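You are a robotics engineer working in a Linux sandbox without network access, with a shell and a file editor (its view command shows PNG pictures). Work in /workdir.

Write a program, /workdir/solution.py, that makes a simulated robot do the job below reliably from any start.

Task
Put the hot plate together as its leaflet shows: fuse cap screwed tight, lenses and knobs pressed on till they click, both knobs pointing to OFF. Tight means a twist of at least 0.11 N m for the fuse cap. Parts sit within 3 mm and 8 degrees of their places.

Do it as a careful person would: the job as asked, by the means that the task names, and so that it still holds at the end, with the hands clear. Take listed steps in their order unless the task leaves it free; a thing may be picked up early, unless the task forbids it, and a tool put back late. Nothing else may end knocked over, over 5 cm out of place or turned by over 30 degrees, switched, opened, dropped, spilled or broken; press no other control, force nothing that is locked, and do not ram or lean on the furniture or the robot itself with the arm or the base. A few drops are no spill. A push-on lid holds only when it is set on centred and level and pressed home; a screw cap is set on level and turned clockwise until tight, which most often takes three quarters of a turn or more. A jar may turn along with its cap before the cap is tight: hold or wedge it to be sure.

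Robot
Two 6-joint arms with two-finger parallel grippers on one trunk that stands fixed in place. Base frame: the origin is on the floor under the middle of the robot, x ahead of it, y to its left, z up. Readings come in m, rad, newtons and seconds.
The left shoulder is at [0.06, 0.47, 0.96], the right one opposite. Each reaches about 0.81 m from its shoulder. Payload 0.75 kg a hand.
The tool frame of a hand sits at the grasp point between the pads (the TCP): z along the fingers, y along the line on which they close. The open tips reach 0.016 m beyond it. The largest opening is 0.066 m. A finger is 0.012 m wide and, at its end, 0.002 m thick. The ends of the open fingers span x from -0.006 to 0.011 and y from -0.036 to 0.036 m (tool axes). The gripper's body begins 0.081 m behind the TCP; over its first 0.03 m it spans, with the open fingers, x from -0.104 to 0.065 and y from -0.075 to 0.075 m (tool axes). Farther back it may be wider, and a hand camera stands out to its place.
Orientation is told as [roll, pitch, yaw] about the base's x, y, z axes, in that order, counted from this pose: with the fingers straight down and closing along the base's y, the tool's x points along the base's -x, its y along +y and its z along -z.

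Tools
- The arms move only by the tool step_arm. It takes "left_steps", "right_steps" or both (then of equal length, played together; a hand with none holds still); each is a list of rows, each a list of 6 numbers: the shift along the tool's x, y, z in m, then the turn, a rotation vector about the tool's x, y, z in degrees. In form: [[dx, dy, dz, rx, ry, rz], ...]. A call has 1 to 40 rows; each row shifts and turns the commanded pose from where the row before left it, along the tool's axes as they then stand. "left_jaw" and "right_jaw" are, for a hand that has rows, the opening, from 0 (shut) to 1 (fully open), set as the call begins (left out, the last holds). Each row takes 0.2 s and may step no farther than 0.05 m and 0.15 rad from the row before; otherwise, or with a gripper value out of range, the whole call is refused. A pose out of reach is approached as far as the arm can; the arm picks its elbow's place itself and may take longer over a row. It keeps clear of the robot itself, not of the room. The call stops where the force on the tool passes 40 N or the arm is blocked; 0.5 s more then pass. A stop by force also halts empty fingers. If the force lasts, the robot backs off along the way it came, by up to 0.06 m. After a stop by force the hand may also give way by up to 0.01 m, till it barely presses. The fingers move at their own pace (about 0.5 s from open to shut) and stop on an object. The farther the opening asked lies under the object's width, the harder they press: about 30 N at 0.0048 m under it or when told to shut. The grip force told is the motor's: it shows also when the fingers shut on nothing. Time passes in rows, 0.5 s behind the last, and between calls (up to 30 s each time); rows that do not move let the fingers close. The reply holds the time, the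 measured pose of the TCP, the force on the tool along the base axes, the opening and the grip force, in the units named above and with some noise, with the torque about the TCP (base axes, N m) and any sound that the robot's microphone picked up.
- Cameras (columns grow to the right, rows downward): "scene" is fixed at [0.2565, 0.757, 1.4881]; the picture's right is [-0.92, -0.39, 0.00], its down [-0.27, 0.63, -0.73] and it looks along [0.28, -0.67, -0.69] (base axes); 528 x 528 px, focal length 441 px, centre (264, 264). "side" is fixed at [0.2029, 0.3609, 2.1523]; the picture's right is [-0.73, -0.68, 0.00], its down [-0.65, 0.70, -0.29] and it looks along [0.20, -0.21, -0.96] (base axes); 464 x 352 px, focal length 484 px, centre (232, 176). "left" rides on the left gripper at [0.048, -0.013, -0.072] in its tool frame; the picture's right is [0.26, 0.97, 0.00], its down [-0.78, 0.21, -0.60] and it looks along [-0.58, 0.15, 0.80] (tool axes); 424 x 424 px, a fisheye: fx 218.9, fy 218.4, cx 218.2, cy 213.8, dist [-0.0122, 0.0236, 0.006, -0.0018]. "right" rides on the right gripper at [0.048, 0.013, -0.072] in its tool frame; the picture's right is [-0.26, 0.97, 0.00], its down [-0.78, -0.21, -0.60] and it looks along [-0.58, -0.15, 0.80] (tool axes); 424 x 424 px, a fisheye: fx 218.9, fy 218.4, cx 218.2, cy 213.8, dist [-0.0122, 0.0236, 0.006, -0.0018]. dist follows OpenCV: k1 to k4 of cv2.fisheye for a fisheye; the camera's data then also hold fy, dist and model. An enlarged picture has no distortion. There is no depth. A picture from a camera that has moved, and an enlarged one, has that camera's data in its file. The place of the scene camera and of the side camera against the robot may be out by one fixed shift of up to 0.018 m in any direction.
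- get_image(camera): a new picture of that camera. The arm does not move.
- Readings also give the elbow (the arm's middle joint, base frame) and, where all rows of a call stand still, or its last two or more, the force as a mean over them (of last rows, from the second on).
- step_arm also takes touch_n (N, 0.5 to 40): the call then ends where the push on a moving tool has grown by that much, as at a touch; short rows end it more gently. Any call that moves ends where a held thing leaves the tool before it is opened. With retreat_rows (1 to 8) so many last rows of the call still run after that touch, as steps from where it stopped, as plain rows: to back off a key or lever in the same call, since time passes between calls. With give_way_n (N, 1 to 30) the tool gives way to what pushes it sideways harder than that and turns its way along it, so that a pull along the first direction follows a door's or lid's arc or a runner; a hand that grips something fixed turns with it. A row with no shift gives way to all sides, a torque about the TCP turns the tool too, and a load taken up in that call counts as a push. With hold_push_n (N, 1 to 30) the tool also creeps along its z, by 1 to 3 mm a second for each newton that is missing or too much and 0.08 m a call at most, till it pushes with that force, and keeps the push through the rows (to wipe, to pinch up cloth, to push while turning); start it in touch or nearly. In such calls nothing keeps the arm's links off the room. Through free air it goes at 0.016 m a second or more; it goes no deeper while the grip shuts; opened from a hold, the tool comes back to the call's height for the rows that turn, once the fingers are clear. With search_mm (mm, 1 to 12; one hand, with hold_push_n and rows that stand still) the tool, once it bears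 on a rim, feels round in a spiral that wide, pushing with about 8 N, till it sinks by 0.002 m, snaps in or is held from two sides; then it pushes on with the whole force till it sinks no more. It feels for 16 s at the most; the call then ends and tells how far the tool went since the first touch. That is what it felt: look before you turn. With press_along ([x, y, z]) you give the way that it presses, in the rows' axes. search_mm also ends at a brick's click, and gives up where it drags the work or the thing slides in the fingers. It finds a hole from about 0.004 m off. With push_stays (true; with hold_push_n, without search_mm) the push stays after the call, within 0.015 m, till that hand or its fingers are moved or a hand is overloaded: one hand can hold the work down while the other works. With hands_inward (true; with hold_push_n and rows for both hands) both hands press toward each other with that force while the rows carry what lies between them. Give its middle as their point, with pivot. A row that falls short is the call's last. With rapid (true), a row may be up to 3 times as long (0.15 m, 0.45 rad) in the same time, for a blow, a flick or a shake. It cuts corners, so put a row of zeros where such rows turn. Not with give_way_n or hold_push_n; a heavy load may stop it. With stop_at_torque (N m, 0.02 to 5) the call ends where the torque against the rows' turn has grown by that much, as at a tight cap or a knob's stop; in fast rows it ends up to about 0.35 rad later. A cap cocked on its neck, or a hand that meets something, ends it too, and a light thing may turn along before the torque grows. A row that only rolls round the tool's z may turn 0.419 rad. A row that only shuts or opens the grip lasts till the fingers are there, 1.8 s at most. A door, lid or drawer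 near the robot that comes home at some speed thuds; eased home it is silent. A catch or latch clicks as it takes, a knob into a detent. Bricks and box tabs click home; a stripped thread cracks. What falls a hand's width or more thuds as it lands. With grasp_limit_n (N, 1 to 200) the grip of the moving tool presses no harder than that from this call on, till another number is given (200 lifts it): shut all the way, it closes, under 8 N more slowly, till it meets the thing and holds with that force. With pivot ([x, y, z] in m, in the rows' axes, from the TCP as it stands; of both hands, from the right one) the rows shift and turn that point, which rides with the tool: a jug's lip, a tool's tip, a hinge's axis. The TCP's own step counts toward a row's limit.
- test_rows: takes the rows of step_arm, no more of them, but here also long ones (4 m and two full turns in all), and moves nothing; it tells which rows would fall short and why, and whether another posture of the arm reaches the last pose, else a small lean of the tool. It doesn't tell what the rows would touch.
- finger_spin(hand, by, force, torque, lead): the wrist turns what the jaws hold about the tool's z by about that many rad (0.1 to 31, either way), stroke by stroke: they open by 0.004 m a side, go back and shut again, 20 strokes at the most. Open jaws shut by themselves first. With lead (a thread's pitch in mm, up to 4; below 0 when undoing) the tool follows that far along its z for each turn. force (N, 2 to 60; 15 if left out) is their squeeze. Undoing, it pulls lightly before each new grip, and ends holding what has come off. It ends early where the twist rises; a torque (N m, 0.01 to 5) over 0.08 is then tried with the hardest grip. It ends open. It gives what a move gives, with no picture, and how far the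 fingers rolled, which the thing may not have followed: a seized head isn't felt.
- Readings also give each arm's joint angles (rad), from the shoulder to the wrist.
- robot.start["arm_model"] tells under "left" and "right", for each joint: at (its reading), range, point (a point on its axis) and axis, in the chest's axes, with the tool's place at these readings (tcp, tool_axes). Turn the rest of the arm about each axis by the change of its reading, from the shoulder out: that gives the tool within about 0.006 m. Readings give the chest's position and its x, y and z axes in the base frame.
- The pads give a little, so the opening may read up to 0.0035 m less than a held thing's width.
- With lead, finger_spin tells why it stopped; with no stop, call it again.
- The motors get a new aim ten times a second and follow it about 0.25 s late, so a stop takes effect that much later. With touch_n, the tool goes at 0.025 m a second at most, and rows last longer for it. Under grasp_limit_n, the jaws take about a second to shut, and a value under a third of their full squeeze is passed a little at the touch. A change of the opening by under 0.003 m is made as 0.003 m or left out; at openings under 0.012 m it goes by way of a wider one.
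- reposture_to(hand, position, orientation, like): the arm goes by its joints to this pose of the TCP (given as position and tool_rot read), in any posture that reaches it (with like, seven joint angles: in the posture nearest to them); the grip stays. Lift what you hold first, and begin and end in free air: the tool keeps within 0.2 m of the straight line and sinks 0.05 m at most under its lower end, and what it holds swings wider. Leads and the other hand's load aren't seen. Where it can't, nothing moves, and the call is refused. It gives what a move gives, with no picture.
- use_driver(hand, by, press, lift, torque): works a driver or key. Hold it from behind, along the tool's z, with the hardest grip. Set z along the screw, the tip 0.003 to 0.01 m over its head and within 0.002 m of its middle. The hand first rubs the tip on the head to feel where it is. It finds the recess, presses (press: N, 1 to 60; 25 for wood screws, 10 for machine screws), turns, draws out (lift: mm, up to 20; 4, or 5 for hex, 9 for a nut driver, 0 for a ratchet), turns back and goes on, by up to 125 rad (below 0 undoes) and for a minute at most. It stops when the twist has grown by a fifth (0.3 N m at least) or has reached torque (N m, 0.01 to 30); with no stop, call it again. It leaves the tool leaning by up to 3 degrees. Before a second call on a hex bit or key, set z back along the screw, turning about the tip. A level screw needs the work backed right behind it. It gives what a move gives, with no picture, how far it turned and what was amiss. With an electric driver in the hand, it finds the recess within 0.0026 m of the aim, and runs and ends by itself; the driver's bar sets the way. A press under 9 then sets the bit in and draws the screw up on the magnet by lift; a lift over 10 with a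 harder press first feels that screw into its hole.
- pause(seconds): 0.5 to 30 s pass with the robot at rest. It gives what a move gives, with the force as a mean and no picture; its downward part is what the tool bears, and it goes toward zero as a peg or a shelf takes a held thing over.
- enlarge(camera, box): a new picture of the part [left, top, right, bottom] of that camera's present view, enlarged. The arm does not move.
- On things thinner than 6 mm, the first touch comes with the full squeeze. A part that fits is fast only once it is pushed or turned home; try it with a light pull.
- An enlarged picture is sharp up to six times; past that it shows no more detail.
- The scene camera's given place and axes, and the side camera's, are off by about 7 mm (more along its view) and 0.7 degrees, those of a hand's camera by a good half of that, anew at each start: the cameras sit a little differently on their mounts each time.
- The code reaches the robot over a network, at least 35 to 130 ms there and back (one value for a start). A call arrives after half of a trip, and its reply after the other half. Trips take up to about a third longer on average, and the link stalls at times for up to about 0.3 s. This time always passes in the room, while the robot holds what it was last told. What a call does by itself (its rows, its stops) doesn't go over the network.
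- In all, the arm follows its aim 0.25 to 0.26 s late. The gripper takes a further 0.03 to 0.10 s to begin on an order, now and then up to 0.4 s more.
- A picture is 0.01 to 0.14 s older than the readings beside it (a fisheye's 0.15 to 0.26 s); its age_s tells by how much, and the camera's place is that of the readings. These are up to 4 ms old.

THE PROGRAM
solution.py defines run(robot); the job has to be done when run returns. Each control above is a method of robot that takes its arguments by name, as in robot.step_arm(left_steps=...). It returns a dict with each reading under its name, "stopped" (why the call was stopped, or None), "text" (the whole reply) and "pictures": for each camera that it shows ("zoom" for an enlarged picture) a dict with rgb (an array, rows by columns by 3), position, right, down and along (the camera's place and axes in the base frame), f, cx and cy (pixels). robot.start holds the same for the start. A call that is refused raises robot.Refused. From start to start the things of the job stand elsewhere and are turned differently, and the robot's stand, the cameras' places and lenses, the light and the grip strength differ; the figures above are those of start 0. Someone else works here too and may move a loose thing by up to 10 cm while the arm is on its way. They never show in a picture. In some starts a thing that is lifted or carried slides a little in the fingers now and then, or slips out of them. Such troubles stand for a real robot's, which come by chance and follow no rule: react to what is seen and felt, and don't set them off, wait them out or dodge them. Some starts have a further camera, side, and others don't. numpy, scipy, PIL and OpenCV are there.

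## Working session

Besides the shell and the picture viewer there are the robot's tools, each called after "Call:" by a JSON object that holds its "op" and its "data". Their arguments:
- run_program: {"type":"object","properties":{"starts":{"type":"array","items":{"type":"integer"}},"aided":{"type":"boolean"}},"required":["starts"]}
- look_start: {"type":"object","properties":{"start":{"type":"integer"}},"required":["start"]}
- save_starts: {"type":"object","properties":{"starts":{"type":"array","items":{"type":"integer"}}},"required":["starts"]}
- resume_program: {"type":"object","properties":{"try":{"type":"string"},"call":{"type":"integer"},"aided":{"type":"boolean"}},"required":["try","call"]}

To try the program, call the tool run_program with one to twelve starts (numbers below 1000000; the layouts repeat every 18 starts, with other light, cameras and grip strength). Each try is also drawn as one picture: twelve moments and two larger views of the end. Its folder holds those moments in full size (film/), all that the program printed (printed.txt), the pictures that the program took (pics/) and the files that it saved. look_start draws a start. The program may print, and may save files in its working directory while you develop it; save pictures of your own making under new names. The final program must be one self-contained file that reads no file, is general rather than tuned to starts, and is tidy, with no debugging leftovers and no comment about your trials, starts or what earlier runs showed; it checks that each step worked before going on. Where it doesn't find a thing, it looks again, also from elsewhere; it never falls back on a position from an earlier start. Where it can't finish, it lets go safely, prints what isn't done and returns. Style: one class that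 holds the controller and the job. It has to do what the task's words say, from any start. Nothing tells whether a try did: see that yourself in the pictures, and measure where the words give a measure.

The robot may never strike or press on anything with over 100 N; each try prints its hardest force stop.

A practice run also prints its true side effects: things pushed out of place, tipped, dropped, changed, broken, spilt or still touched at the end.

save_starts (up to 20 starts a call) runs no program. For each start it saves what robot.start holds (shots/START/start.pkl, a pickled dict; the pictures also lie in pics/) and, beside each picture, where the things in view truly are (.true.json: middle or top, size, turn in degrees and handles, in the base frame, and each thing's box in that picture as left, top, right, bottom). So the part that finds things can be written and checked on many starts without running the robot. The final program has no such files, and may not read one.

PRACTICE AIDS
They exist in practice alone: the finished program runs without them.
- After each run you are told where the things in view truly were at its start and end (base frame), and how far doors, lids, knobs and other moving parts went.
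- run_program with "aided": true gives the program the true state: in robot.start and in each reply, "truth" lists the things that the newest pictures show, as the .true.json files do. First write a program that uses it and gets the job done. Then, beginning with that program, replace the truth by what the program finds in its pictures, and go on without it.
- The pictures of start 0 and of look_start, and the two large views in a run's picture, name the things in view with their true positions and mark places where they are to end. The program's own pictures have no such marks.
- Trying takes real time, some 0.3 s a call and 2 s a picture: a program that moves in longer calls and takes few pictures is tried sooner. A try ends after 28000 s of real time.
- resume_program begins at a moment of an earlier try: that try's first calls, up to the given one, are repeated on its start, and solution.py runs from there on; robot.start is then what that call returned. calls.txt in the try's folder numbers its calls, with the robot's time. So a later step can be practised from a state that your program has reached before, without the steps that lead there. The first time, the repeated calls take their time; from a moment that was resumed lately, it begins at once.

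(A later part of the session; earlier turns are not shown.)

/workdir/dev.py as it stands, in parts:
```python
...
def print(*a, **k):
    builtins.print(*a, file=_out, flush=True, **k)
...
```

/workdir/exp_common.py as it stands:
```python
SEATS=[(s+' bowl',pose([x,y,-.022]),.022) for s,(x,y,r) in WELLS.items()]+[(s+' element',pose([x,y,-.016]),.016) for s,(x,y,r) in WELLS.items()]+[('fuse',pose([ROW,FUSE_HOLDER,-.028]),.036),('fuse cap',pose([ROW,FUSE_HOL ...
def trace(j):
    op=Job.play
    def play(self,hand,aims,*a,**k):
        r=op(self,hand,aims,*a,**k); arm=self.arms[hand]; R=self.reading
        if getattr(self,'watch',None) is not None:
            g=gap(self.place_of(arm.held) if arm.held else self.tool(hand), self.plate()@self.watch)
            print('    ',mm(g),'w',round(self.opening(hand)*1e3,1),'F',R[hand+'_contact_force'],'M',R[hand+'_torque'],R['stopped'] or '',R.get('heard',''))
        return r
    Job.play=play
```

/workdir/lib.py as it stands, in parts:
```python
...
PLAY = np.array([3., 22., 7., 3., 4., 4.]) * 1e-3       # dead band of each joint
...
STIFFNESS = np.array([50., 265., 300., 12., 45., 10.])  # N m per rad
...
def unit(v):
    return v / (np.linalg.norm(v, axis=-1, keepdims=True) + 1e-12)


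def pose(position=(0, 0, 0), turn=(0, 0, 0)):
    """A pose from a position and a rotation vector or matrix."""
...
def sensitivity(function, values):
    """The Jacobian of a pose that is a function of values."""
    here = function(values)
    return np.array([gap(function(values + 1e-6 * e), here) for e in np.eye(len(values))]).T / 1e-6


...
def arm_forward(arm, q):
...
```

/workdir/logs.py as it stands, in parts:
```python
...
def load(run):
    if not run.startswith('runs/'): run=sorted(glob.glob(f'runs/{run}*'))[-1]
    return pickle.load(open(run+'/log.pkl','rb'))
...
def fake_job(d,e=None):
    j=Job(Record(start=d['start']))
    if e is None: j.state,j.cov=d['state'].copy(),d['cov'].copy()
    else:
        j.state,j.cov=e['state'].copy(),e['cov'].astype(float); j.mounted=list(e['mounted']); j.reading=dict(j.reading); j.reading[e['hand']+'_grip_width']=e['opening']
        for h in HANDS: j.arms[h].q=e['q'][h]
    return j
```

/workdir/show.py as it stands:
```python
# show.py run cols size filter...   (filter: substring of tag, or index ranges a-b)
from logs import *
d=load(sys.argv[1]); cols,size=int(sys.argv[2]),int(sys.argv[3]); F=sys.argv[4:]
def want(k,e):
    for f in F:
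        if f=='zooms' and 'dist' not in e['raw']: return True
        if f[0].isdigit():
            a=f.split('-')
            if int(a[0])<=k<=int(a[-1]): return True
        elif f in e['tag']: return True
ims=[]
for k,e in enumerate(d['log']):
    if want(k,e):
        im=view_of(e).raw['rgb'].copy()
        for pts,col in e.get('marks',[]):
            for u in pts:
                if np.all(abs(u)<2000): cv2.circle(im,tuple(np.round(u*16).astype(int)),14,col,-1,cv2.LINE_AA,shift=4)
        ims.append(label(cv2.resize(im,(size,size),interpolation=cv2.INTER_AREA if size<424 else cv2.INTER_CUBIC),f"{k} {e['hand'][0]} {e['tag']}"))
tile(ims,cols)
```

```bash
cd /workdir && grep -v '^look' runs/017*/out.txt | cut -c1-140
```

```text
plate True [0.527 0.064 0.806 0.029]
left fingers True [ 0.666  1.016  2.759 -2.59   6.492  0.511] [ 1.67   1.363  2.863 -2.488  6.073 -2.094]
right fingers True [-4.544 -2.336 -3.215  2.314 -8.448  1.161] [-2.85  -3.171 -2.745  3.081 -8.757 -0.254]
===== fuse 45.9
left 0.0010652896536609627 True tilt 0.0
  fit 15 fuse 65 86 [-1.3  1.1  0.8  0.4  0.6  0. ]
  fit 16 fuse 66 88 [ 0.   0.2  0.2  0.  -0.1 -0. ]
taken w 0.0086 24.5 in hand [-0.   0.   0.5 -0.  -0.1  0.3]
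  fit 18 fuse 32 54 [ 1.  -1.5 -0.3 -1.5 -0.8 -0.2]
  fit 20 fuse 39 52 [ 1.3 -0.7 -0.1 -0.7 -1.5  0. ]
in hand [-3.2  0.4  0.9 -0.4 -3.3  0.5]
     [-0.3 -0.  37.5  0.2  0.2  0.1] w 8.6 F [-11.9, 12.6, -0.9] M [-0.21, -0.12, 0.02]  
     [ 0.3 -0.1 32.8  0.   0.  -0.3] w 8.6 F [12.5, -13.8, -0.8] M [0.08, 0.24, 0.02]  
     [-0.2  0.3 29.8 -0.  -0.1  0. ] w 8.6 F [14.3, -15.0, -2.4] M [0.11, 0.25, -0.01]  
     [ 0.9 -0.7 26.9 -0.2 -0.3  0.4] w 8.6 F [0.3, -1.1, 4.5] M [0.2, 0.17, -0.04]  
     [ 0.9 -1.  17.9 -0.1 -0.1  0.1] w 8.6 F [0.7, -1.3, 4.6] M [0.11, 0.19, 0.03]  
     [ 0.9 -1.1 13.8 -0.  -0.  -0.3] w 8.6 F [1.5, -2.4, 3.7] M [0.12, 0.26, 0.05]  
     [-0.  -0.1  9.4  0.  -0.  -0.3] w 8.6 F [1.4, -1.9, 4.0] M [0.13, 0.19, -0.01]  
     [-0.4  0.2  6.5  0.2  0.1 -0. ] w 8.6 F [-0.8, 1.2, 2.9] M [0.19, 0.15, -0.05]  
     [ 0.2 -0.1  4.5  0.1  0.   0.1] w 8.6 F [1.9, -1.7, 2.8] M [0.17, 0.16, -0.01]  
     [-0.1 -0.1  1.1  0.1  0.1  0. ] w 8.6 F [1.7, -2.0, 3.9] M [0.14, 0.18, -0.05]  
     [ 0.4 -0.3 -0.4 -0.2 -0.2  0.2] w 8.6 F [7.7, -8.1, 11.8] M [0.23, 0.18, -0.02]  
     [ 1.7 -1.6 -0.5 -0.2 -0.2  0.2] w 8.6 F [-9.0, 9.4, 17.6] M [-0.03, -0.16, 0.0]  
     [ 1.7 -1.6 -1.  -0.2 -0.2  0.2] w 8.6 F [2.4, -2.3, 20.6] M [0.23, 0.17, 0.01]  
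     [ 2.  -1.5 -2.6 -0.1 -0.3  0.2] w 8.6 F [-7.4, 8.6, 19.4] M [-0.08, -0.17, 0.0]  
left -2.6280403235007244
   TRUE fuse [-99.8  22.   -4. ] foot -28.0 top 20.0 yaw 10.0 tilt 3 {}
  fit 22 fuse 32 86 [ 0.7 -0.6 -1.3 -1.9 -0.8 -0. ]
seen [ 2.2 -2.1 -4.1 -2.  -1.   0. ]
   TRUE fuse [-100.8   23.    -4. ] foot -28.0 top 20.0 yaw 10.0 tilt 0 {}
===== fuse cap 87.5
left 0.08029348742053817 True tilt 0.0
  fit 24 fuse cap 69 109 [-0.7  0.1  1.4 -0.2  0.1 -0. ]
  fit 25 fuse cap 69 109 [-0.1 -0.1  0.4 -0.3 -0.2  0. ]
taken w 0.026 24.7 in hand [ 1.1  0.   0.3 -0.3  0.2  0. ]
  fit 27 fuse cap 51 70 [-0.3  0.8 -1.3  0.8 -0.5 -0.1]
  fit 29 fuse cap 50 71 [-0.   0.   0.   0.1  0.  -0. ]
in hand [ 1.9  0.3  1.5 -1.2  0.6  0.2]
     [-0.4  0.6 15.1  0.3  0.1 -0.4] w 26.0 F [-2.3, 2.8, 3.4] M [0.05, 0.17, 0.02]  
     [ 0.  -0.5 13.4  0.1 -0.1 -0.4] w 26.0 F [1.8, -2.3, 3.5] M [0.16, 0.16, 0.02]  
     [ 0.5  0.2 10.   0.   0.2 -0.1] w 26.0 F [-0.3, -0.8, 3.2] M [0.21, 0.08, -0.01]  
     [ 0.1  0.2  6.4 -0.1  0.1 -0.1] w 26.0 F [1.8, -2.5, 3.2] M [0.17, 0.2, -0.06]  
     [ 0.  -0.6  4.4 -0.3 -0.1 -0.2] w 26.0 F [1.6, -1.0, 3.9] M [0.19, 0.17, 0.01]  
     [-0.1 -0.6  1.3 -0.2  0.  -0.2] w 26.0 F [1.7, -1.3, 2.7] M [0.17, 0.25, -0.04]  
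     [-0.2 -0.2  0.6 -0.1  0.  -0.1] w 26.0 F [-1.5, 1.9, 8.2] M [0.25, 0.3, -0.01]  
     [-0.  -0.3  0.7 -0.1 -0.  -0.1] w 26.0 F [-2.4, 3.9, 12.3] M [0.06, 0.02, -0.04]  
     [ 0.  -0.3  0.7 -0.1 -0.  -0. ] w 26.0 F [-9.7, 10.5, 14.7] M [0.17, 0.14, 0.0]  
left 0.702567523082398
   TRUE fuse cap [-99.8  22.   17. ] foot 4.0 top 29.0 yaw 80.0 tilt 0 {}
stroke left 13 0.0
stroke 0 0.026 8.4
    10 [-2.6 -0.5  0.8 -0.   0.2 -0.1] F [-14.0, 12.6, 1.1] Mz -0.009 lag 1.1  
    20 [-1.8 -0.   0.6  0.   0.2  0.3] F [-16.2, 14.0, 5.0] Mz -0.06 lag -5.1  
    30 [-0.2 -0.1 -0.4  0.2  0.1 -0.2] F [-16.0, 14.4, 5.6] Mz -0.099 lag -2.8  
    40 [-0.1  0.1 -0.5  0.2 -0.   0.2] F [4.0, -6.1, 2.9] Mz -0.009 lag -6.9  
    50 [ 0.4  0.  -1.1 -0.  -0.1 -0.1] F [4.4, -6.3, 3.6] Mz -0.04 lag -6.3  
    60 [ 0.6  0.2 -1.  -0.1  0.1  0.1] F [-14.6, 14.2, 5.0] Mz -0.07 lag -4.4  
    70 [ 0.7  0.1 -1.  -0.1 -0.2  0. ] F [1.0, -3.0, 1.9] Mz -0.03 lag -4.2  
    80 [ 0.8  0.1 -1.  -0.1 -0.2  0.4] F [-10.3, 10.6, 5.3] Mz -0.05 lag -10.8  
    90 [ 0.9  0.2 -1.2 -0.   0.1 -0.5] F [8.7, -9.7, 0.9] Mz -0.01 lag -0.2  
    100 [ 1.2  0.2 -1.2 -0.1  0.1  0.5] F [10.1, -10.7, 1.2] Mz -0.061 lag -5.8  
    110 [ 1.2  0.2 -1.2 -0.  -0.4  0. ] F [6.6, -7.1, -0.3] Mz -0.08 lag -8.0  
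    120 [ 1.   0.2 -1.3 -0.1 -0.2 -0.3] F [7.2, -7.6, 0.0] Mz 0.02 lag -2.7  
   TRUE fuse cap [-99.8  22.   16. ] foot 4.0 top 29.0 yaw -50.0 tilt 0 {}
stroke 1 0.0257 8.7
    130 [-0.7 -0.6 -1.3  0.   0.1  0.3] F [-8.7, 7.5, -0.1] Mz -0.05 lag -9.1  
    140 [-0.7 -0.5 -1.1  0.   0.1 -0. ] F [-9.4, 6.8, -0.2] Mz -0.07 lag -9.3  
    150 [-0.5 -0.1 -1.1 -0.   0.1 -0. ] F [-3.4, 2.6, -0.6] Mz -0.06 lag -8.6  
    160 [-0.4  0.2 -1.2 -0.   0.  -0.1] F [-3.8, 3.8, -0.1] Mz -0.05 lag -7.3  
    170 [-0.3  0.3 -1.4  0.   0.1 -0.1] F [-4.5, 2.8, 0.4] Mz -0.08 lag -4.6  
    180 [-0.3  0.6 -1.5  0.1  0.2  0.1] F [-0.1, -0.6, -7.4] Mz -0.08 lag -4.5  
    190 [-0.   0.4 -1.3  0.2 -0.  -0.1] F [-8.6, 5.8, -9.6] Mz -0.061 lag -3.5  
    200 [ 0.3  0.6 -1.4  0.2 -0.   0.4] F [8.8, -9.6, -1.1] Mz -0.059 lag -11.5  
    210 [ 0.5  0.6 -1.4  0.2  0.1 -0.3] F [5.1, -6.3, -1.1] Mz 0.03 lag -5.8  
    220 [ 0.7  0.8 -1.5 -0.2 -0.2  0.3] F [9.7, -11.5, -0.3] Mz -0.081 lag -9.5  
    230 [ 1.   0.6 -1.4  0.1  0.   0.4] F [-1.1, 2.3, 0.2] Mz -0.07 lag -13.7  
    240 [ 1.3  0.6 -1.4  0.1  0.1 -0.4] F [11.7, -12.0, -3.9] Mz -0.0 lag -3.8  
   TRUE fuse cap [-99.8  22.   15. ] foot 3.0 top 28.0 yaw 190.0 tilt 0 {}
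stroke 2 0.026 8.7
    250 [ 1.6 -0.3  1.4 -0.3 -0.2  0.5] F [-6.9, 8.4, 0.6] Mz -0.12 lag -7.6  
    260 [ 1.7 -0.7  1.4 -0.4 -0.4  0.1] F [-3.5, 3.6, 3.7] Mz -0.121 lag -8.6  
    270 [ 1.4 -0.8  1.1 -0.3 -0.2  0.1] F [-0.8, 0.9, 5.2] Mz -0.081 lag -9.9  
    280 [ 1.4 -0.8  1.  -0.3 -0.3 -0.2] F [5.2, -3.9, 7.3] Mz -0.05 lag -5.5  
    290 [ 1.1 -0.6  0.9 -0.3 -0.2 -0. ] F [4.7, -4.7, 8.7] Mz 0.031 lag -3.4  
    300 [-0.7  1.2 -2.5  0.4  0.1 -0.1] F [4.9, -4.1, 9.0] Mz -0.05 lag -4.2  
    310 [-0.6  1.4 -2.7  0.3  0.2 -0. ] F [3.5, -3.6, -1.5] Mz -0.011 lag -4.0  
    320 [-0.   1.6 -2.9  0.3  0.2  0.2] F [5.0, -2.4, -2.0] Mz -0.071 lag -6.0  
    330 [ 0.3  1.8 -3.   0.2  0.1  0.2] F [8.0, -6.1, -0.8] Mz -0.01 lag -7.0  
    340 [ 0.5  1.7 -3.1  0.2  0.1  0.2] F [3.4, -1.8, -5.5] Mz -0.03 lag -8.6  
    350 [ 1.   1.7 -3.2  0.1  0.1  0. ] F [10.4, -8.8, -3.7] Mz -0.0 lag -5.9  
    360 [ 1.3  1.9 -3.1  0.2  0.2  0.1] F [8.9, -5.2, -8.9] Mz -0.05 lag -3.7  
   TRUE fuse cap [-99.8  22.   15. ] foot 2.0 top 27.0 yaw 69.0 tilt 0 {}
stroke 3 0.026 9.1
    370 [ 0.6 -0.3 -0.3 -0.4 -0.2  0.1] F [-2.3, 1.7, 0.4] Mz -0.071 lag -1.8  
    380 [ 0.4 -0.7 -0.2  0.2 -0.1  0.1] F [-7.9, 7.8, -0.4] Mz -0.101 lag -7.1  
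    390 [ 0.4 -0.5 -0.6 -0.1 -0.1 -0. ] F [12.0, -14.1, 1.0] Mz -0.019 lag -6.5  
    400 [ 0.4 -0.5 -0.3 -0.  -0.1 -0. ] F [-1.6, 1.7, 0.0] Mz -0.1 lag -6.7  
    410 [ 0.2 -0.2 -0.4 -0.1 -0.  -0.3] F [7.5, -8.7, 3.1] Mz -0.04 lag 0.2  
    420 [ 0.4 -0.  -0.3 -0.1 -0.   0.3] F [5.0, -7.1, 1.9] Mz -0.121 lag -3.7  
    430 [ 0.3 -0.  -0.5 -0.1 -0.1 -0.3] F [12.7, -14.2, 5.9] Mz -0.03 lag 1.3  
    440 [ 0.4  0.1 -0.6  0.1 -0.2  0.2] F [1.4, -0.6, 1.8] Mz -0.081 lag -3.2  
    450 [ 0.3  0.1 -0.7  0.1 -0.1 -0.2] F [13.0, -13.9, 0.0] Mz 0.029 lag -0.9  
    460 [ 0.4  0.3 -0.7 -0.1  0.   0.2] F [9.4, -9.3, 0.9] Mz -0.01 lag -3.0  
    470 [ 0.6  0.1 -0.8  0.  -0.   0. ] F [11.6, -12.2, 0.5] Mz -0.05 lag -3.5  
    480 [ 0.3  0.2 -0.7 -0.1 -0.1 -0.3] F [7.5, -8.1, -0.1] Mz 0.01 lag 2.8  
   TRUE fuse cap [-99.8  22.   14. ] foot 2.0 top 27.0 yaw -15.0 tilt 0 {}
stroke 4 0.026 14.2
    490 [ 1.  -0.4  0.8 -0.  -0.1  0.3] F [-8.2, 9.4, -0.1] Mz -0.09 lag -7.0  
    500 [ 1.1 -0.6  0.5 -0.2 -0.1  0. ] F [2.9, -2.8, 7.8] Mz -0.06 lag -5.5  
    510 [ 0.9 -0.3  0.4 -0.3 -0.2  0.1] F [8.0, -8.3, 8.4] Mz -0.041 lag -5.0  
    520 [ 0.9 -0.5  0.4 -0.4 -0.2 -0. ] F [1.2, -1.2, 4.5] Mz -0.082 lag -3.0  
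    530 [ 0.8 -0.6  0.3 -0.1 -0.2  0. ] F [-3.8, 3.9, 3.6] Mz -0.091 lag -4.6  
    540 [ 0.7 -0.6  0.4 -0.  -0.3  0.2] F [-2.6, 3.2, 6.3] Mz -0.021 lag -9.7  
    550 [ 0.7 -0.5  0.2 -0.1 -0.1 -0.2] F [3.5, -3.9, 9.1] Mz 0.0 lag -6.6  
    560 [ 0.5 -0.6  0.2 -0.1 -0.1 -0.1] F [10.6, -11.6, 1.4] Mz 0.001 lag -4.5  
    570 [ 0.3 -0.5  0.1 -0.2 -0.3  0.1] F [15.9, -16.3, 4.5] Mz -0.01 lag -7.5  
    580 [ 0.3 -0.1 -0.1 -0.2 -0.2 -0.4] F [6.3, -6.1, 8.8] Mz 0.051 lag -0.6  
    590 [ 0.3 -0.3 -0.3 -0.1 -0.1  0.4] F [3.3, -1.1, 10.6] Mz 0.021 lag -7.1  
    600 [ 0.1 -0.3 -0.4  0.   0.1 -0.3] F [8.2, -7.9, 1.0] Mz 0.02 lag -2.3  
   TRUE fuse cap [-99.8  22.   14. ] foot 1.0 top 26.0 yaw 225.0 tilt 0 {}
stroke 5 0.026 20.2
    610 [ 0.7 -0.3  0.9 -0.2 -0.2  0. ] F [-9.3, 9.5, 2.2] Mz -0.1 lag -2.1  
    620 [ 0.7 -0.3  0.9 -0.3 -0.1  0. ] F [-8.7, 10.1, 2.6] Mz 0.001 lag -0.5  
    630 [ 0.8 -0.3  0.7 -0.1  0.   0.2] F [-8.6, 9.5, 2.7] Mz -0.04 lag -2.6  
    640 [ 0.7 -0.4  0.6 -0.1 -0.1  0. ] F [0.9, -0.2, 7.5] Mz -0.07 lag -2.9  
    650 [ 0.7 -0.2  0.4 -0.1 -0.1  0.3] F [6.0, -5.9, 11.3] Mz -0.03 lag -6.5  
    660 [ 0.6 -0.4  0.6 -0.2 -0.2 -0.1] F [2.5, -0.8, 9.8] Mz -0.05 lag -4.9  
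    670 [ 0.5 -0.6  0.4 -0.2 -0.2 -0. ] F [-5.7, 7.5, 7.2] Mz -0.061 lag -4.9  
    680 [ 0.5 -0.3  0.2 -0.1 -0.1  0. ] F [0.7, 1.5, 11.1] Mz 0.01 lag -4.8  
    690 [ 0.6 -0.3  0.2 -0.1 -0.   0.1] F [3.2, -2.4, 13.0] Mz -0.11 lag -6.3  
    700 [ 0.3 -0.4 -0.  -0.1 -0.4 -0.3] F [4.9, -3.2, 3.1] Mz -0.052 lag -4.9  
    710 [ 0.4 -0.4  0.1 -0.  -0.1 -0.3] F [-5.0, 7.1, 9.5] Mz 0.04 lag -1.7  
    720 [ 0.4 -0.2 -0.2 -0.3 -0.2  0.3] F [10.0, -10.1, 7.6] Mz -0.009 lag -6.4  
   TRUE fuse cap [-99.8  22.   13. ] foot 1.0 top 26.0 yaw 119.0 tilt 0 {}
stroke 6 0.026 24.8
    730 [ 0.1 -0.1  0.3 -0.2  0.   0. ] F [1.3, -1.9, 2.9] Mz -0.001 lag -0.5  
    740 [-0.  -0.   0.4 -0.3 -0.   0.3] F [-5.3, 5.4, 0.5] Mz -0.061 lag -2.9  
    750 [-0.1 -0.1  0.2  0.3 -0.   0.3] F [-10.2, 10.6, 1.8] Mz -0.11 lag -11.1  
    760 [ 0.2 -0.1  0.3  0.1 -0.  -0.3] F [0.0, -0.7, 8.7] Mz 0.01 lag -6.4  
    770 [ 0.3  0.2  0.  -0.   0.   0.2] F [-4.1, 4.5, 9.7] Mz -0.07 lag -8.5  
    780 [ 0.4  0.1 -0.  -0.1 -0.1 -0.1] F [-3.0, 3.3, 10.9] Mz -0.09 lag -5.3  
    790 [ 0.5  0.1 -0.1 -0.1 -0.1  0. ] F [-9.5, 10.7, 6.7] Mz -0.1 lag -5.2  
    800 [ 0.4 -0.   0.  -0.1 -0.2  0.4] F [1.8, -0.3, 13.1] Mz -0.07 lag -13.5  
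    810 [ 0.6  0.1 -0.2 -0.1 -0.1 -0.5] F [-0.9, 0.8, 12.2] Mz -0.03 lag -4.2  
    820 [ 0.4 -0.  -0.4 -0.   0.   0.2] F [4.8, -4.5, 4.6] Mz -0.14 lag -7.0  
    830 [ 0.6  0.  -0.3  0.1 -0.1  0.2] F [6.6, -5.9, 5.7] Mz -0.069 lag -11.7  
    840 [ 0.6 -0.  -0.4 -0.1 -0.2 -0.3] F [0.9, -0.1, 3.5] Mz -0.019 lag -6.7  
   TRUE fuse cap [-99.8  23.   12. ] foot 0.0 top 25.0 yaw -2.0 tilt 0 {}
stroke 7 0.026 25.1
    850 [ 0.1 -0.   0.5 -0.1  0.2  1.7] F [-12.3, 11.4, 2.0] Mz -0.309 lag -29.5  
    860 [ 1.7  0.1  0.3 -0.1 -0.4  0.4] F [4.0, -4.2, 6.8] Mz -0.37 lag -36.9  
    870 [ 1.6 -0.3  0.1 -0.5 -0.3  0. ] F [-3.8, 2.5, 5.3] Mz -0.351 lag -34.8  
   TRUE fuse cap [-98.8  23.   12. ] foot 0.0 top 25.0 yaw -10.0 tilt 0 {}
  fit 32 fuse cap 77 108 [-0.2 -0.1 -3.3  1.  -2.1 -0. ]
seen [ -0.2  -0.1  -3.3   2.4  -1.  -80. ]
   TRUE fuse cap [-98.8  23.   12. ] foot 0.0 top 25.0 yaw -10.0 tilt 0 {}
===== green lens 315.6
left 0.5140940185247695 True tilt 10.000000000000012
  fit 34 red lens 54 67 [ 0.4 -0.4  0.2 -0.1 -0.1  0. ]
  fit 35 red lens 49 66 [-0.8  0.8 -1.3 -0.1  0.1 -0. ]
taken w 0.0151 25.2 in hand [-0.2  0.  -0.3  0.1 -0.1  0.2]
  fit 37 red lens 26 28 [ 0.3 -0.5  1.   0.   0.3  0. ]
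  fit 39 red lens 20 29 [ 0.2 -0.2 -0.4  0.1  0.1  0. ]
in hand [-1.1 -0.1 -0.7  0.3  0.3  0.1]
     [ 1.9 -0.3 12.4 -0.2 -0.4  0. ] w 15.1 F [-0.5, 2.6, 0.7] M [-0.16, -0.03, 0.01]  
     [0.1 0.8 9.4 0.2 0.  0.1] w 15.1 F [-9.1, 13.5, 0.1] M [-0.16, -0.23, -0.01]  
     [ 0.7 -0.3  8.8 -0.1 -0.1  0.1] w 15.1 F [-1.0, 0.0, 2.8] M [0.23, 0.09, -0.05]  
     [ 0.3  0.2  6.2 -0.1 -0.1  0.1] w 15.1 F [3.2, -2.1, 2.9] M [0.22, 0.08, -0.04]  
     [ 0.1  0.   3.8 -0.1 -0.2 -0. ] w 15.1 F [0.3, -1.4, 3.3] M [0.21, 0.08, -0.04]  
     [ 0.1 -0.6  1.1  0.  -0.1 -0. ] w 15.1 F [-10.5, 13.0, 4.4] M [-0.16, -0.22, -0.04]  
     [ 0.2 -0.6  1.  -0.1  0.1  0.1] w 15.1 F [-2.2, 2.5, 8.8] M [0.15, 0.2, 0.0]  
     [ 0.6 -0.7  0.9 -0.2 -0.   0.1] w 15.1 F [2.3, -1.2, 12.8] M [0.19, 0.26, 0.0]  
     [ 0.8 -0.9  0.6 -0.4 -0.2  0.2] w 15.1 F [1.6, -1.9, 16.3] M [0.19, 0.2, 0.01]  
left 0.6284606565832851
   TRUE green lens [-98.8 -36.    9. ] foot 1.0 top 17.0 yaw 9.0 tilt 1 {}
   TRUE green lens [-99.8 -35.    9. ] foot 1.0 top 17.0 yaw 9.0 tilt 0 {}
     [ 3.9 -4.  13.2 -0.1 -0.4 -0.1] w 0.0 F [0.7, 0.0, 3.7] M [0.17, 0.18, 0.02]  
     [ 3.4 -4.7  7.  -0.1 -0.   0.1] w 0.0 F [0.2, -0.5, 3.3] M [0.24, 0.1, -0.07]  
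     [ 2.8 -3.9  3.5 -0.1  0.   0.1] w 0.0 F [2.7, -1.7, 3.9] M [0.22, 0.06, -0.03]  
     [ 3.1 -4.4  3.2 -0.2 -0.1  0.2] w 0.0 F [-0.6, 1.3, 5.4] M [0.27, 0.1, -0.04]  
     [ 3.5 -5.1  2.8 -0.3 -0.1  0.1] w 0.0 F [-10.6, 13.1, 6.5] M [-0.04, -0.17, -0.01]  
     [ 3.5 -5.1  2.7 -0.1 -0.   0.1] w 0.0 F [-7.1, 9.8, 10.2] M [-0.02, -0.02, -0.04]  
     [ 3.3 -4.7  2.7 -0.   0.1  0.1] w 0.0 F [0.2, 0.3, 11.9] M [0.06, -0.01, 0.0]  
     [ 2.8 -4.3  2.4  0.4  0.1 -0. ] w 0.0 F [-3.4, 4.2, 13.4] M [-0.13, -0.06, 0.03]  
     [ 2.  -3.9  2.   0.9  0.2 -0.3] w 0.0 F [-0.9, 0.1, 15.6] M [0.04, 0.04, -0.02]  
     [ 2.  -3.7  2.   1.   0.1 -0.5] w 0.0 F [0.0, -0.1, 18.6] M [-0.11, -0.05, 0.05]  
     [ 1.9 -3.7  2.1  1.1  0.1 -0.6] w 0.0 F [1.6, -2.5, 22.7] M [0.12, 0.12, 0.07]  
     [ 2.  -3.7  2.   1.3  0.1 -0.8] w 0.0 F [-6.2, 7.4, 21.7] M [-0.18, -0.26, 0.02]  
     [ 1.7 -3.6  2.2  1.4  0.2 -1. ] w 0.0 F [-7.1, 6.1, 24.4] M [-0.15, -0.25, 0.04]  
     [ 1.6 -3.6  2.1  1.7 -0.1 -1.3] w 0.0 F [-6.7, 8.8, 26.8] M [-0.17, -0.14, 0.07]  
     [ 1.7 -3.7  2.1  1.9 -0.3 -1.4] w 0.0 F [-0.1, 1.6, 31.0] M [0.15, 0.08, 0.02]  
     [ 1.9 -4.1  2.6  1.9 -0.3 -1.4] w 0.0 F [2.9, -4.3, 6.0] M [0.14, 0.23, 0.02]  
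     [-0.6 -0.8 19.8  2.5  0.3 -1.2] w 0.0 F [2.4, -2.7, -6.5] M [-0.11, -0.24, -0.03]  
pressed False
  fit 41 red lens 54 60 [-0.7  0.7  0.4  0.2  0.3 -0. ]
seen [ 0.1  0.   1.4 -0.2  0.1  0.2]
   TRUE green lens [-98.8 -35.    9. ] foot 1.0 top 17.0 yaw 8.0 tilt 0 {}
===== knob 372.4
left 0.008688675222222764 True tilt 0.0
  fit 43 knob 155 227 [ 0.1 -0.3 -0.1  0.1  0.3 -0.3]
  fit 44 knob 136 223 [-0.1 -0.1 -0.5 -0.1 -0.1 -0.7]
taken w 0.0263 25.0 in hand [-0.8  0.  -1.2 -0.  -0.1 -0.1]
  fit 46 knob 97 141 [-0.1  0.   0.6 -0.7 -0.4 -2.2]
  fit 48 knob 92 141 [-0.   0.   0.1 -0.1  0.  -0.3]
in hand [-0.8 -0.  -1.9  0.2 -0.9  2.4]
     [ 1.1 -0.6 12.3 -0.  -0.2  0.2] w 26.3 F [1.9, 0.0, 4.7] M [0.07, 0.27, 0.02]  
     [ 1.1 -0.5 10.4 -0.1 -0.2  0.2] w 26.3 F [3.7, -2.8, 8.0] M [0.19, 0.24, 0.01]  
     [ 1.1 -0.7 10.3 -0.1 -0.3  0. ] w 26.3 F [-1.1, 1.8, 8.7] M [-0.02, -0.1, -0.04]  
     [-0.   0.3  5.4  0.3  0.1  0. ] w 26.3 F [-0.7, 0.2, 3.2] M [0.07, 0.07, -0.02]  
     [0.1 0.2 1.8 0.2 0.  0. ] w 26.3 F [1.5, -1.5, 4.5] M [0.14, 0.13, -0.02]  
     [ 0.5 -0.1  0.8  0.  -0.1 -0. ] w 26.3 F [4.1, -3.3, 9.7] M [0.13, 0.1, -0.03]  
     [ 0.9 -0.2  0.6 -0.1 -0.2 -0. ] w 26.3 F [3.7, -3.5, 14.0] M [0.18, 0.17, -0.08]  
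     [ 1.  -0.2  0.4 -0.3 -0.4 -0. ] w 26.3 F [1.4, -2.3, 16.1] M [0.22, 0.18, -0.07]  
left 0.41016243957603393
   TRUE knob [-98.8  96.   12. ] foot 0.0 top 24.0 yaw 2.0 tilt 2 {}
   TRUE knob [-202.8 -181.   -49. ] foot -60.0 top -38.0 yaw 177.0 tilt 0 {}
   TRUE knob [-98.8  97.   12. ] foot 1.0 top 23.0 yaw -6.0 tilt 0 {}
   TRUE knob [-202.8 -181.   -49. ] foot -60.0 top -38.0 yaw 177.0 tilt 0 {}
     [ 4.6 -4.6 12.6 -0.5 -0.5  0.2] w 0.0 F [-0.4, 0.3, 2.8] M [0.16, 0.15, 0.02]  
     [ 2.8 -3.1  6.2 -0.1 -0.1  0.1] w 0.0 F [1.2, -1.8, 4.0] M [0.14, 0.17, -0.01]  
     [ 1.5 -1.9  1.   0.3  0.3  0.1] w 0.0 F [-4.2, 4.0, 1.3] M [-0.13, -0.19, 0.01]  
     [ 1.9 -2.4  1.   0.1  0.2  0.1] w 0.0 F [-3.9, 4.1, 6.6] M [0.17, 0.15, -0.03]  
     [ 2.8 -3.4  0.7 -0.1 -0.1  0.1] w 0.0 F [-7.0, 6.3, 11.6] M [0.18, 0.17, -0.06]  
     [ 3.  -3.4  0.8 -0.2 -0.1  0.1] w 0.0 F [-2.5, 2.8, 16.5] M [0.31, 0.34, 0.01]  
     [ 2.9 -3.1  0.7  0.1 -0.3  0.1] w 0.0 F [-4.6, 4.0, 9.7] M [-0.26, -0.15, -0.01]  
     [ 2.8 -3.2  0.7  0.4 -0.6 -0.1] w 0.0 F [-3.5, 3.1, 14.6] M [-0.23, -0.18, -0.02]  
     [ 2.4 -2.9 -0.3  0.4 -0.7 -0.2] w 0.0 F [4.4, -4.0, 18.7] M [0.11, 0.19, 0.01]  snap
     [ 1.9 -3.  -0.2  0.7 -0.8 -0.2] w 0.0 F [-2.3, 2.7, 0.7] M [-0.13, -0.23, -0.03]  
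     [-2.2  1.4 10.   2.1  0.6 -0.1] w 0.0 F [1.4, -0.4, -6.1] M [-0.11, -0.21, -0.01]  
pressed True
  fit 50 knob 95 163 [-0.6  0.1 -1.1 -0.3 -0.3 -0. ]
seen [ 0.3 -0.1 -0.2 -0.6 -0.8 -0.4]
   TRUE knob [-99.8  97.   11. ] foot 0.0 top 22.0 yaw -6.0 tilt 0 {}
   TRUE knob [-203.8 -181.   -49. ] foot -60.0 top -38.0 yaw 177.0 tilt 0 {}
===== knob 420.1
right 0.6002002043825946 True tilt 0.0
  fit 52 knob 159 228 [ 2.7  3.2 -1.1 -0.  -0.2  0.4]
  fit 53 knob 128 224 [ 0.1 -0.1 -0.   0.1 -0.2 -0.2]
taken w 0.0265 25.3 in hand [ 0.2  0.  -0.5 -0.1 -0.1  0.2]
  fit 55 knob 104 152 [-0.  -0.   0.1 -0.1 -0.5  0.2]
  fit 57 knob 101 153 [ 0.  -0.  -0.  -0.  -0.1 -0.1]
in hand [ 0.2 -0.  -0.6 -0.2 -0.7  0.1]
     [ 0.   1.1 12.8  0.3 -0.  -0.2] w 26.5 F [1.9, 1.9, 2.4] M [-0.26, 0.08, 0.01]  
     [-0.1  1.3 11.1  0.3 -0.1 -0.1] w 26.5 F [1.9, 1.2, 3.8] M [-0.28, 0.11, -0.01]  
     [-0.1  1.1 10.5 -0.   0.2 -0.2] w 26.5 F [-7.9, -12.8, 5.1] M [0.25, -0.04, -0.03]  
     [-0.1  1.2 10.5  0.2  0.  -0.1] w 26.5 F [5.7, 6.4, 15.1] M [-0.39, 0.38, -0.04]  
     [-0.1  0.9 -1.1 -0.1  0.2  0. ] w 26.8 F [1.1, 1.0, 13.8] M [-0.08, 0.19, -0.01]  snap
     [ 0.2  0.8 -1.3  0.   0.2  0.1] w 26.5 F [3.7, 5.4, 17.4] M [-0.34, 0.41, -0.06]  
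     [ 0.2  0.8 -1.4  0.2 -0.   0.1] w 26.5 F [2.4, 3.0, 20.7] M [-0.33, 0.42, -0.03]  
     [ 0.3  0.9 -5.2  0.2  0.1 -0.1] w 26.8 F [-5.6, -8.6, 26.1] M [-0.3, 0.28, -0.02]  
left -5.212579165709275
   TRUE knob [-99.8  97.   11. ] foot 0.0 top 22.0 yaw -6.0 tilt 0 {}
   TRUE knob [ -99.8 -103.    11. ] foot 0.0 top 22.0 yaw -1.0 tilt 0 {}
   TRUE knob [-99.8  97.   11. ] foot 0.0 top 22.0 yaw -6.0 tilt 0 {}
   TRUE knob [ -99.8 -103.    11. ] foot 0.0 top 22.0 yaw -1.0 tilt 0 {}
     [ 3.9 -0.1 11.7  0.4 -0.3 -0.1] w 0.0 F [4.0, 5.9, 2.4] M [-0.19, 0.27, 0.01]  
     [ 4.6  0.7 10.4  0.5 -0.5 -0.1] w 0.0 F [-1.2, -1.0, 3.6] M [-0.19, 0.26, 0.0]  
     [ 2.5 -2.1  2.9 -0.5  0.4  0. ] w 0.0 F [-10.3, -13.9, 0.0] M [0.24, -0.2, 0.01]  
     [ 4.4 -2.9  3.4 -0.3  0.4 -0. ] w 0.0 F [0.3, 0.7, -4.8] M [-0.19, 0.04, 0.02]  
     [ 5.9 -0.2  4.5  0.3 -0.1 -0.1] w 0.0 F [5.8, 8.0, -3.8] M [-0.16, 0.05, 0.04]  
     [ 4.1 -0.   6.6  0.1 -0.1  0.1] w 0.0 F [10.8, 12.3, -3.9] M [0.29, -0.08, -0.06]  
     [ 3.2 -1.1  4.5 -0.1  0.   0.1] w 0.0 F [3.4, 4.4, 2.2] M [-0.18, 0.24, -0.02]  
     [ 3.4 -1.   4.3  0.  -0.   0.1] w 0.0 F [-3.2, -3.8, 4.1] M [-0.17, 0.25, -0.09]  
     [ 3.  -1.2 -0.4 -0.3  0.2  0.1] w 0.0 F [-7.3, -10.2, 1.3] M [-0.22, 0.23, -0.04]  
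     [ 3.9 -0.5 -0.5 -0.1  0.   0.1] w 0.0 F [-6.3, -7.3, 6.9] M [-0.22, 0.3, -0.04]  
     [ 4.7  0.4 -0.5  0.2 -0.2  0.1] w 0.0 F [-4.6, -5.9, 8.8] M [-0.31, 0.26, -0.05]  
     [ 4.9  0.5 -0.7  0.3 -0.3  0.1] w 0.0 F [2.7, 5.0, 14.5] M [-0.36, 0.38, -0.05]  
     [ 4.5  0.3 -0.6  0.2 -0.2  0.3] w 0.0 F [-6.7, -7.8, 5.1] M [0.28, -0.2, 0.01]  
     [ 4.6  0.5 -0.7  0.2 -0.1  0.4] w 0.0 F [-4.4, -5.2, 8.4] M [0.23, -0.23, 0.02]  
     [ 4.6  0.6 -0.6  0.2 -0.1  0.5] w 0.0 F [-2.0, -3.6, 11.2] M [0.25, -0.17, -0.04]  
     [ 4.5  0.6 -0.7  0.2 -0.1  0.4] w 0.0 F [-0.8, -0.8, 13.7] M [0.14, -0.11, 0.01]  
     [ 4.5  0.6 -0.8  0.3  0.   0.5] w 0.0 F [2.8, 3.5, 20.0] M [-0.07, 0.05, -0.05]  
     [ 4.6  0.6 -0.8  0.5  0.2  0.6] w 0.0 F [6.9, 8.7, 22.7] M [-0.2, 0.27, -0.06]  
     [ 4.7  0.5 -0.9  0.6  0.4  0.5] w 0.0 F [8.0, 9.8, 25.7] M [-0.23, 0.28, -0.05]  
     [ 4.6  0.5 -0.9  0.6  0.4  0.6] w 0.0 F [1.9, 0.5, 26.5] M [0.0, 0.3, -0.09]  
     [ 4.6  0.4 -0.9  0.9  0.7  0.6] w 0.0 F [-5.0, -8.1, 25.3] M [0.41, -0.05, -0.01]  
     [ 4.5  0.  -0.5  0.8  0.6  0.8] w 0.0 F [3.5, 3.9, 1.5] M [0.29, -0.18, -0.02]  
     [ 3.3 -2.5 12.8 -0.5  1.5  0.5] w 0.0 F [1.1, 1.2, -6.0] M [0.3, -0.12, -0.03]  
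pressed False
  fit 59 knob 111 174 [-0.2 -0.2  4.7 -0.2 -0.2  0. ]
seen [ 0.2  0.2 -0.1  0.   0.1 -0.2]
   TRUE knob [-98.8  97.   11. ] foot 0.0 top 22.0 yaw -6.0 tilt 0 {}
   TRUE knob [ -98.8 -103.    11. ] foot 0.0 top 22.0 yaw -1.0 tilt 0 {}
```

```bash
cd /workdir
cat > t6.py <<'E'
from logs import *
def contact(j,h,q,r,point):
    arm=j.arms[h]; J=sensitivity(lambda q:arm_forward(arm,q),q); tau=J.T@np.r_[r[h+'_contact_force'],r[h+'_torque']]
    Jp=sensitivity(lambda q:arm_forward(arm,q)@pose(point),q)[:3]; w=1/(PLAY/2*STIFFNESS+.05)
    F=np.linalg.lstsq(Jp.T*w[:,None],tau*w,rcond=None)[0]; p=arm_forward(arm,q)[:3,3]-arm.shoulder; u=unit(p*[1,1,0])
    return np.array([F@u,F@np.cross(Z,u),F[2]]),tau
if __name__=='__main__':
  d=load(sys.argv[1]); j=fake_job(d); h=sys.argv[2]
  for c in d['calls']:
    r=c['reply']
    if c['tag']==sys.argv[3] and arm_forward(j.arms[h],c[h][1])[2,3]<.86 and arm_forward(j.arms[h],c[h][1])[2,3]>.815:
        F,tau=contact(j,h,c[h][1],r,np.array([.0085 if r[h+'_grip_width']<.002 else .0045,0,.016]))
        print(round(r[h+'_grip_width']*1e3),round(r[h+'_position'][2]*1e3,1),F.round(1),r[h+'_contact_force'][2],tau.round(2),((c[h][0]-c[h][1])*STIFFNESS).round(2),r.get('heard',''))
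E
python3 t6.py 017 left 'green lens'; echo; python3 t6.py 015 left 'green lens' | tail -16;  python3 show.py 017 3 424 41 50 59
```

```text
30 825.1 [ 1.6 -0.4  4.5] 4.0 [ 0.16 -2.56 -1.81  0.17 -0.45  0.06] [-0.04  2.84  1.82  0.07 -0.21  0.  ] 
15 853.8 [-6.2 -0.7  1.4] 1.3 [ 0.32 -0.12  1.58  0.16  1.3  -0.  ] [-0.09  4.15  1.36 -0.02 -0.26 -0.03] 
15 851.0 [ 0.6 -1.3  4.6] 4.1 [ 0.71 -2.27 -1.59  0.32 -0.24  0.06] [-0.4   4.62  2.41 -0.02 -0.41 -0.02] 
15 848.3 [-1.1  0.1  3.5] 3.2 [-0.11 -1.67 -0.71  0.02  0.13  0.01] [-0.32  4.2   2.7  -0.01 -0.47 -0.02] 
15 843.8 [13.1  0.5 -2.1] -2.1 [-0.25 -0.37 -3.57 -0.12 -2.75 -0.03] [-0.09 -2.09  1.14 -0.04 -0.22 -0.02] 
15 845.2 [-0.2  0.5 -6. ] -5.3 [-0.22  2.93  1.83 -0.18  0.19 -0.04] [-0.01 -2.67 -0.55 -0.05 -0.32 -0.02] 
15 845.8 [ 5.9 -0.7 -5. ] -4.6 [ 0.47  1.95 -0.46  0.07 -1.13 -0.04] [ 0.06 -3.04 -0.68 -0.05 -0.28 -0.02] 
15 846.0 [ 7.5  0.2 -5.4] -5.8 [-0.2   2.26 -0.44  0.01 -1.46  0.03] [-0.08 -3.32 -0.54 -0.01 -0.02 -0.02] 
15 846.2 [ 4.8 -0.4 -6.5] -5.8 [ 0.28  2.6   0.48 -0.01 -0.84 -0.02] [-0.18 -3.23 -0.49 -0.06 -0.09  0.03] 
15 845.6 [-1.5  1.1  1. ] 0.7 [-0.71 -0.27  0.31 -0.15  0.29  0.02] [ 0.12  3.87  1.31  0.03  0.05 -0.06] 
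15 842.7 [-13.6   1.4  -0.6] 0.1 [-0.75  1.58  4.4  -0.35  2.93 -0.02] [ 0.08  4.15 -1.23  0.1   0.09 -0.07] 
15 842.0 [-1.6 -0.7  2.4] 2.8 [ 0.49 -1.28 -0.46  0.06  0.28 -0.06] [ 0.09  4.42  2.72  0.08 -0.33 -0.06] 
15 839.5 [2.4 1.2 2.7] 2.9 [-0.63 -1.86 -1.76 -0.28 -0.59 -0.05] [ 0.09  5.28  1.29  0.08 -0.15 -0.06] 
15 837.0 [ 0.3 -0.6  3. ] 3.3 [ 0.4  -1.81 -1.2   0.05 -0.14 -0.05] [ 0.07  6.22 -0.07  0.09  0.08 -0.05] 
15 834.4 [-14.   -0.    3.5] 4.4 [ 0.09 -0.66  3.29 -0.08  2.91 -0.05] [ 0.04  5.87 -1.09  0.08  0.01 -0.06] 
15 834.3 [-4.2 -0.2  9.3] 8.8 [ 0.09 -4.34 -1.53  0.11  0.64  0.01] [ 0.11  6.82  2.    0.04 -0.26 -0.05] 
15 834.2 [ 0.8  0.9 13.6] 12.8 [-0.59 -7.26 -4.4  -0.06 -0.54  0.02] [ 0.16  7.84  2.85  0.05 -0.45 -0.06] 
15 833.8 [ 1.1  0.  16.7] 16.3 [-0.05 -9.3  -5.58  0.08 -0.72  0.02] [ 0.15  9.9   0.72  0.06 -0.18 -0.07] 
15 834.1 [2.8 0.9 2.2] 1.8 [-0.63 -1.5  -1.34 -0.09 -0.66  0.  ] [-0.    2.11  1.17 -0.01  0.03 -0.  ] 
30 834.0 [0.7 0.6 0.6] 0.2 [-0.44 -0.3  -0.17 -0.03 -0.16  0.03] [-0.01  2.11  1.15  0.01 -0.12 -0.09] 
30 834.0 [ 3.5 -0.1 -1.3] -1.9 [-0.01  0.63 -0.59  0.08 -0.7   0.03] [-0.02  0.74 -2.23  0.06  0.15 -0.09] 
30 837.7 [ 2.1 -0.1 -6.8] -6.2 [ 0.12  3.16  1.36 -0.07 -0.28 -0.05] [-0.04 -3.48 -1.52  0.05 -0.01 -0.01] 
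0 857.0 [-0.7  0.5  4.1] 3.7 [-0.33 -1.92 -1.07 -0.05  0.04  0.03] [-0.02  5.53  0.08  0.05 -0.11 -0.02] 
0 850.8 [-0.5 -0.1  2.7] 3.3 [ 0.16 -1.69 -0.95 -0.05  0.04 -0.08] [-0.03  5.21  0.29  0.09  0.01 -0.06] 
0 847.5 [2.  1.1 3.5] 3.9 [-0.57 -2.36 -1.9  -0.26 -0.51 -0.04] [-0.07  3.66 -1.08  0.01  0.16  0.01] 
0 847.1 [-2.3  0.4  4.8] 5.4 [-0.16 -2.66 -1.05 -0.14  0.37 -0.05] [-0.06  5.03 -1.09  0.01  0.14  0.02] 
0 846.7 [-14.6   0.1   5.4] 6.5 [ 0.07 -1.95  2.59 -0.1   2.97 -0.03] [-0.07  5.82 -2.26  0.01  0.08  0.01] 
0 846.7 [-10.7   0.6   9.9] 10.2 [-0.28 -4.5   0.16 -0.11  2.02 -0.04] [-0.08  6.62  1.17  0.01 -0.15  0.01] 
0 846.7 [ 0.1  0.4 11.6] 11.9 [-0.2  -6.75 -3.72 -0.06 -0.32 -0.01] [ 0.    6.18  3.32 -0.05  0.09 -0.  ] 
0 846.4 [-4.  -0.  13.4] 13.4 [-0.01 -7.18 -2.86  0.08  0.52  0.03] [-0.08  7.27  5.4  -0.01 -0.08 -0.01] 
0 846.0 [-0.4 -0.6 15.4] 15.6 [ 0.39 -8.77 -4.7   0.15 -0.27 -0.02] [-0.08  9.12  5.85 -0.02  0.02  0.01] 
0 846.0 [ 1.1 -0.  18.6] 18.6 [ -0.01 -10.73  -6.02   0.09  -0.67   0.05] [-0.01 11.41  5.63 -0.05  0.43  0.01] 
0 846.0 [ 2.6 -0.2 22.9] 22.7 [  0.11 -13.11  -7.84   0.14  -1.07   0.07] [-0.04 12.83  7.26 -0.05  0.38 -0.01] 
0 846.1 [-6.8 -0.1 21. ] 21.7 [  0.11 -11.58  -4.42  -0.01   1.     0.  ] [-0.   14.09  9.05 -0.06  0.31  0.01] 
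0 846.2 [-6.4 -1.5 23.6] 24.4 [  0.96 -13.14  -5.36   0.26   0.87   0.02] [-0.01 16.29  9.06 -0.08  0.45  0.02] 
0 846.1 [-8.4  0.3 26.5] 26.8 [ -0.21 -14.24  -5.54  -0.02   1.24   0.07] [-0.12 17.91  9.87  0.    0.56 -0.02] 
0 846.1 [-1.1  1.  31. ] 31.0 [ -0.54 -17.36  -9.23  -0.21  -0.42   0.02] [-0.08 19.71 10.49  0.01  0.74 -0.02] 
0 846.6 [ 3.7 -0.5  6.2] 6.0 [ 0.21 -3.76 -3.09  0.17 -0.93  0.03] [-0.    1.37  2.98 -0.01 -0.17  0.  ] 

15 848.0 [-9.9 -0.5  0.8] 0.9 [ 0.28  0.66  2.79  0.11  2.1  -0.01] [-0.22 -1.73 -4.47  0.05  0.62 -0.01] 
15 846.0 [-1.9 -0.1  5.9] 5.4 [-0.01 -2.71 -1.26  0.08  0.25  0.01] [-0.22 -2.   -0.86  0.05  0.28 -0.01] 
15 843.4 [1.2 0.5 4.2] 3.6 [-0.35 -2.12 -1.63  0.   -0.37  0.05] [-0.24 -1.62 -1.32  0.04  0.47  0.  ] 
15 840.1 [-12.9  -0.8   1.7] 1.9 [0.42 0.54 3.54 0.16 2.72 0.03] [-0.23 -1.49 -3.93  0.05  0.48 -0.01] 
15 839.9 [-12.    0.1   6.1] 6.4 [-0.03 -2.1   1.79 -0.05  2.4  -0.01] [-0.24 -1.   -0.04  0.05  0.14 -0.01] 
15 839.8 [-15.   -0.9  11. ] 11.3 [ 0.58 -4.4   1.13  0.14  2.93  0.  ] [-0.22 -0.2   1.23  0.05 -0.13 -0.  ] 
15 838.2 [-2.3  0.4 21.1] 20.8 [ -0.26 -11.42  -5.88   0.01  -0.07   0.03] [-0.09  5.88  2.31  0.02  0.37 -0.  ] snap
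15 835.4 [ 1.5 -0.2 21.3] 21.1 [  0.1  -12.09  -7.12   0.07  -0.86   0.01] [-0.03  7.23  4.13 -0.02  0.47 -0.01] 
15 829.6 [-4.4  0.2 23.2] 22.8 [ -0.32 -12.23  -5.72   0.15   0.38   0.07] [-0.01  8.22  5.13 -0.01  0.65 -0.1 ] 
14 829.6 [-6.3 -0.6 33.4] 33.1 [  0.05 -17.76  -8.36   0.39   0.53   0.09] [-0.07 13.11  6.56  0.01  0.58 -0.05] 
14 829.6 [-12.8  -0.7  35.5] 35.7 [  0.12 -18.36  -6.98   0.38   1.88   0.03] [-0.02 15.15  8.41 -0.    0.5  -0.04] 
14 829.4 [0.7 0.  2.7] 2.8 [-0.08 -1.7  -1.09  0.07 -0.22 -0.02] [-0.07 17.02 10.25  0.    0.54 -0.05] pop
14 829.6 [ 0.8  0.  -0.2] -0.1 [-0.09 -0.05 -0.24  0.07 -0.17  0.04] [-0.   -0.01  0.2   0.01 -0.02 -0.  ] 
23 829.6 [-1.  -0.5  0.8] 0.7 [ 0.29 -0.22  0.04  0.1   0.19 -0.02] [ 0.08 -0.04  0.28  0.05 -0.    0.  ] snap
23 833.6 [ 9.9 -0.1 -6.1] -5.9 [ 0.14  1.9  -1.17 -0.04 -1.97 -0.07] [ 0.18 -5.3  -1.02  0.    0.16  0.01] 
23 839.9 [ 5.   0.9 -6. ] -5.9 [-0.6   2.59  0.37 -0.09 -0.93  0.06] [ 0.02 -4.97 -3.39 -0.06  0.18  0.05] 
```

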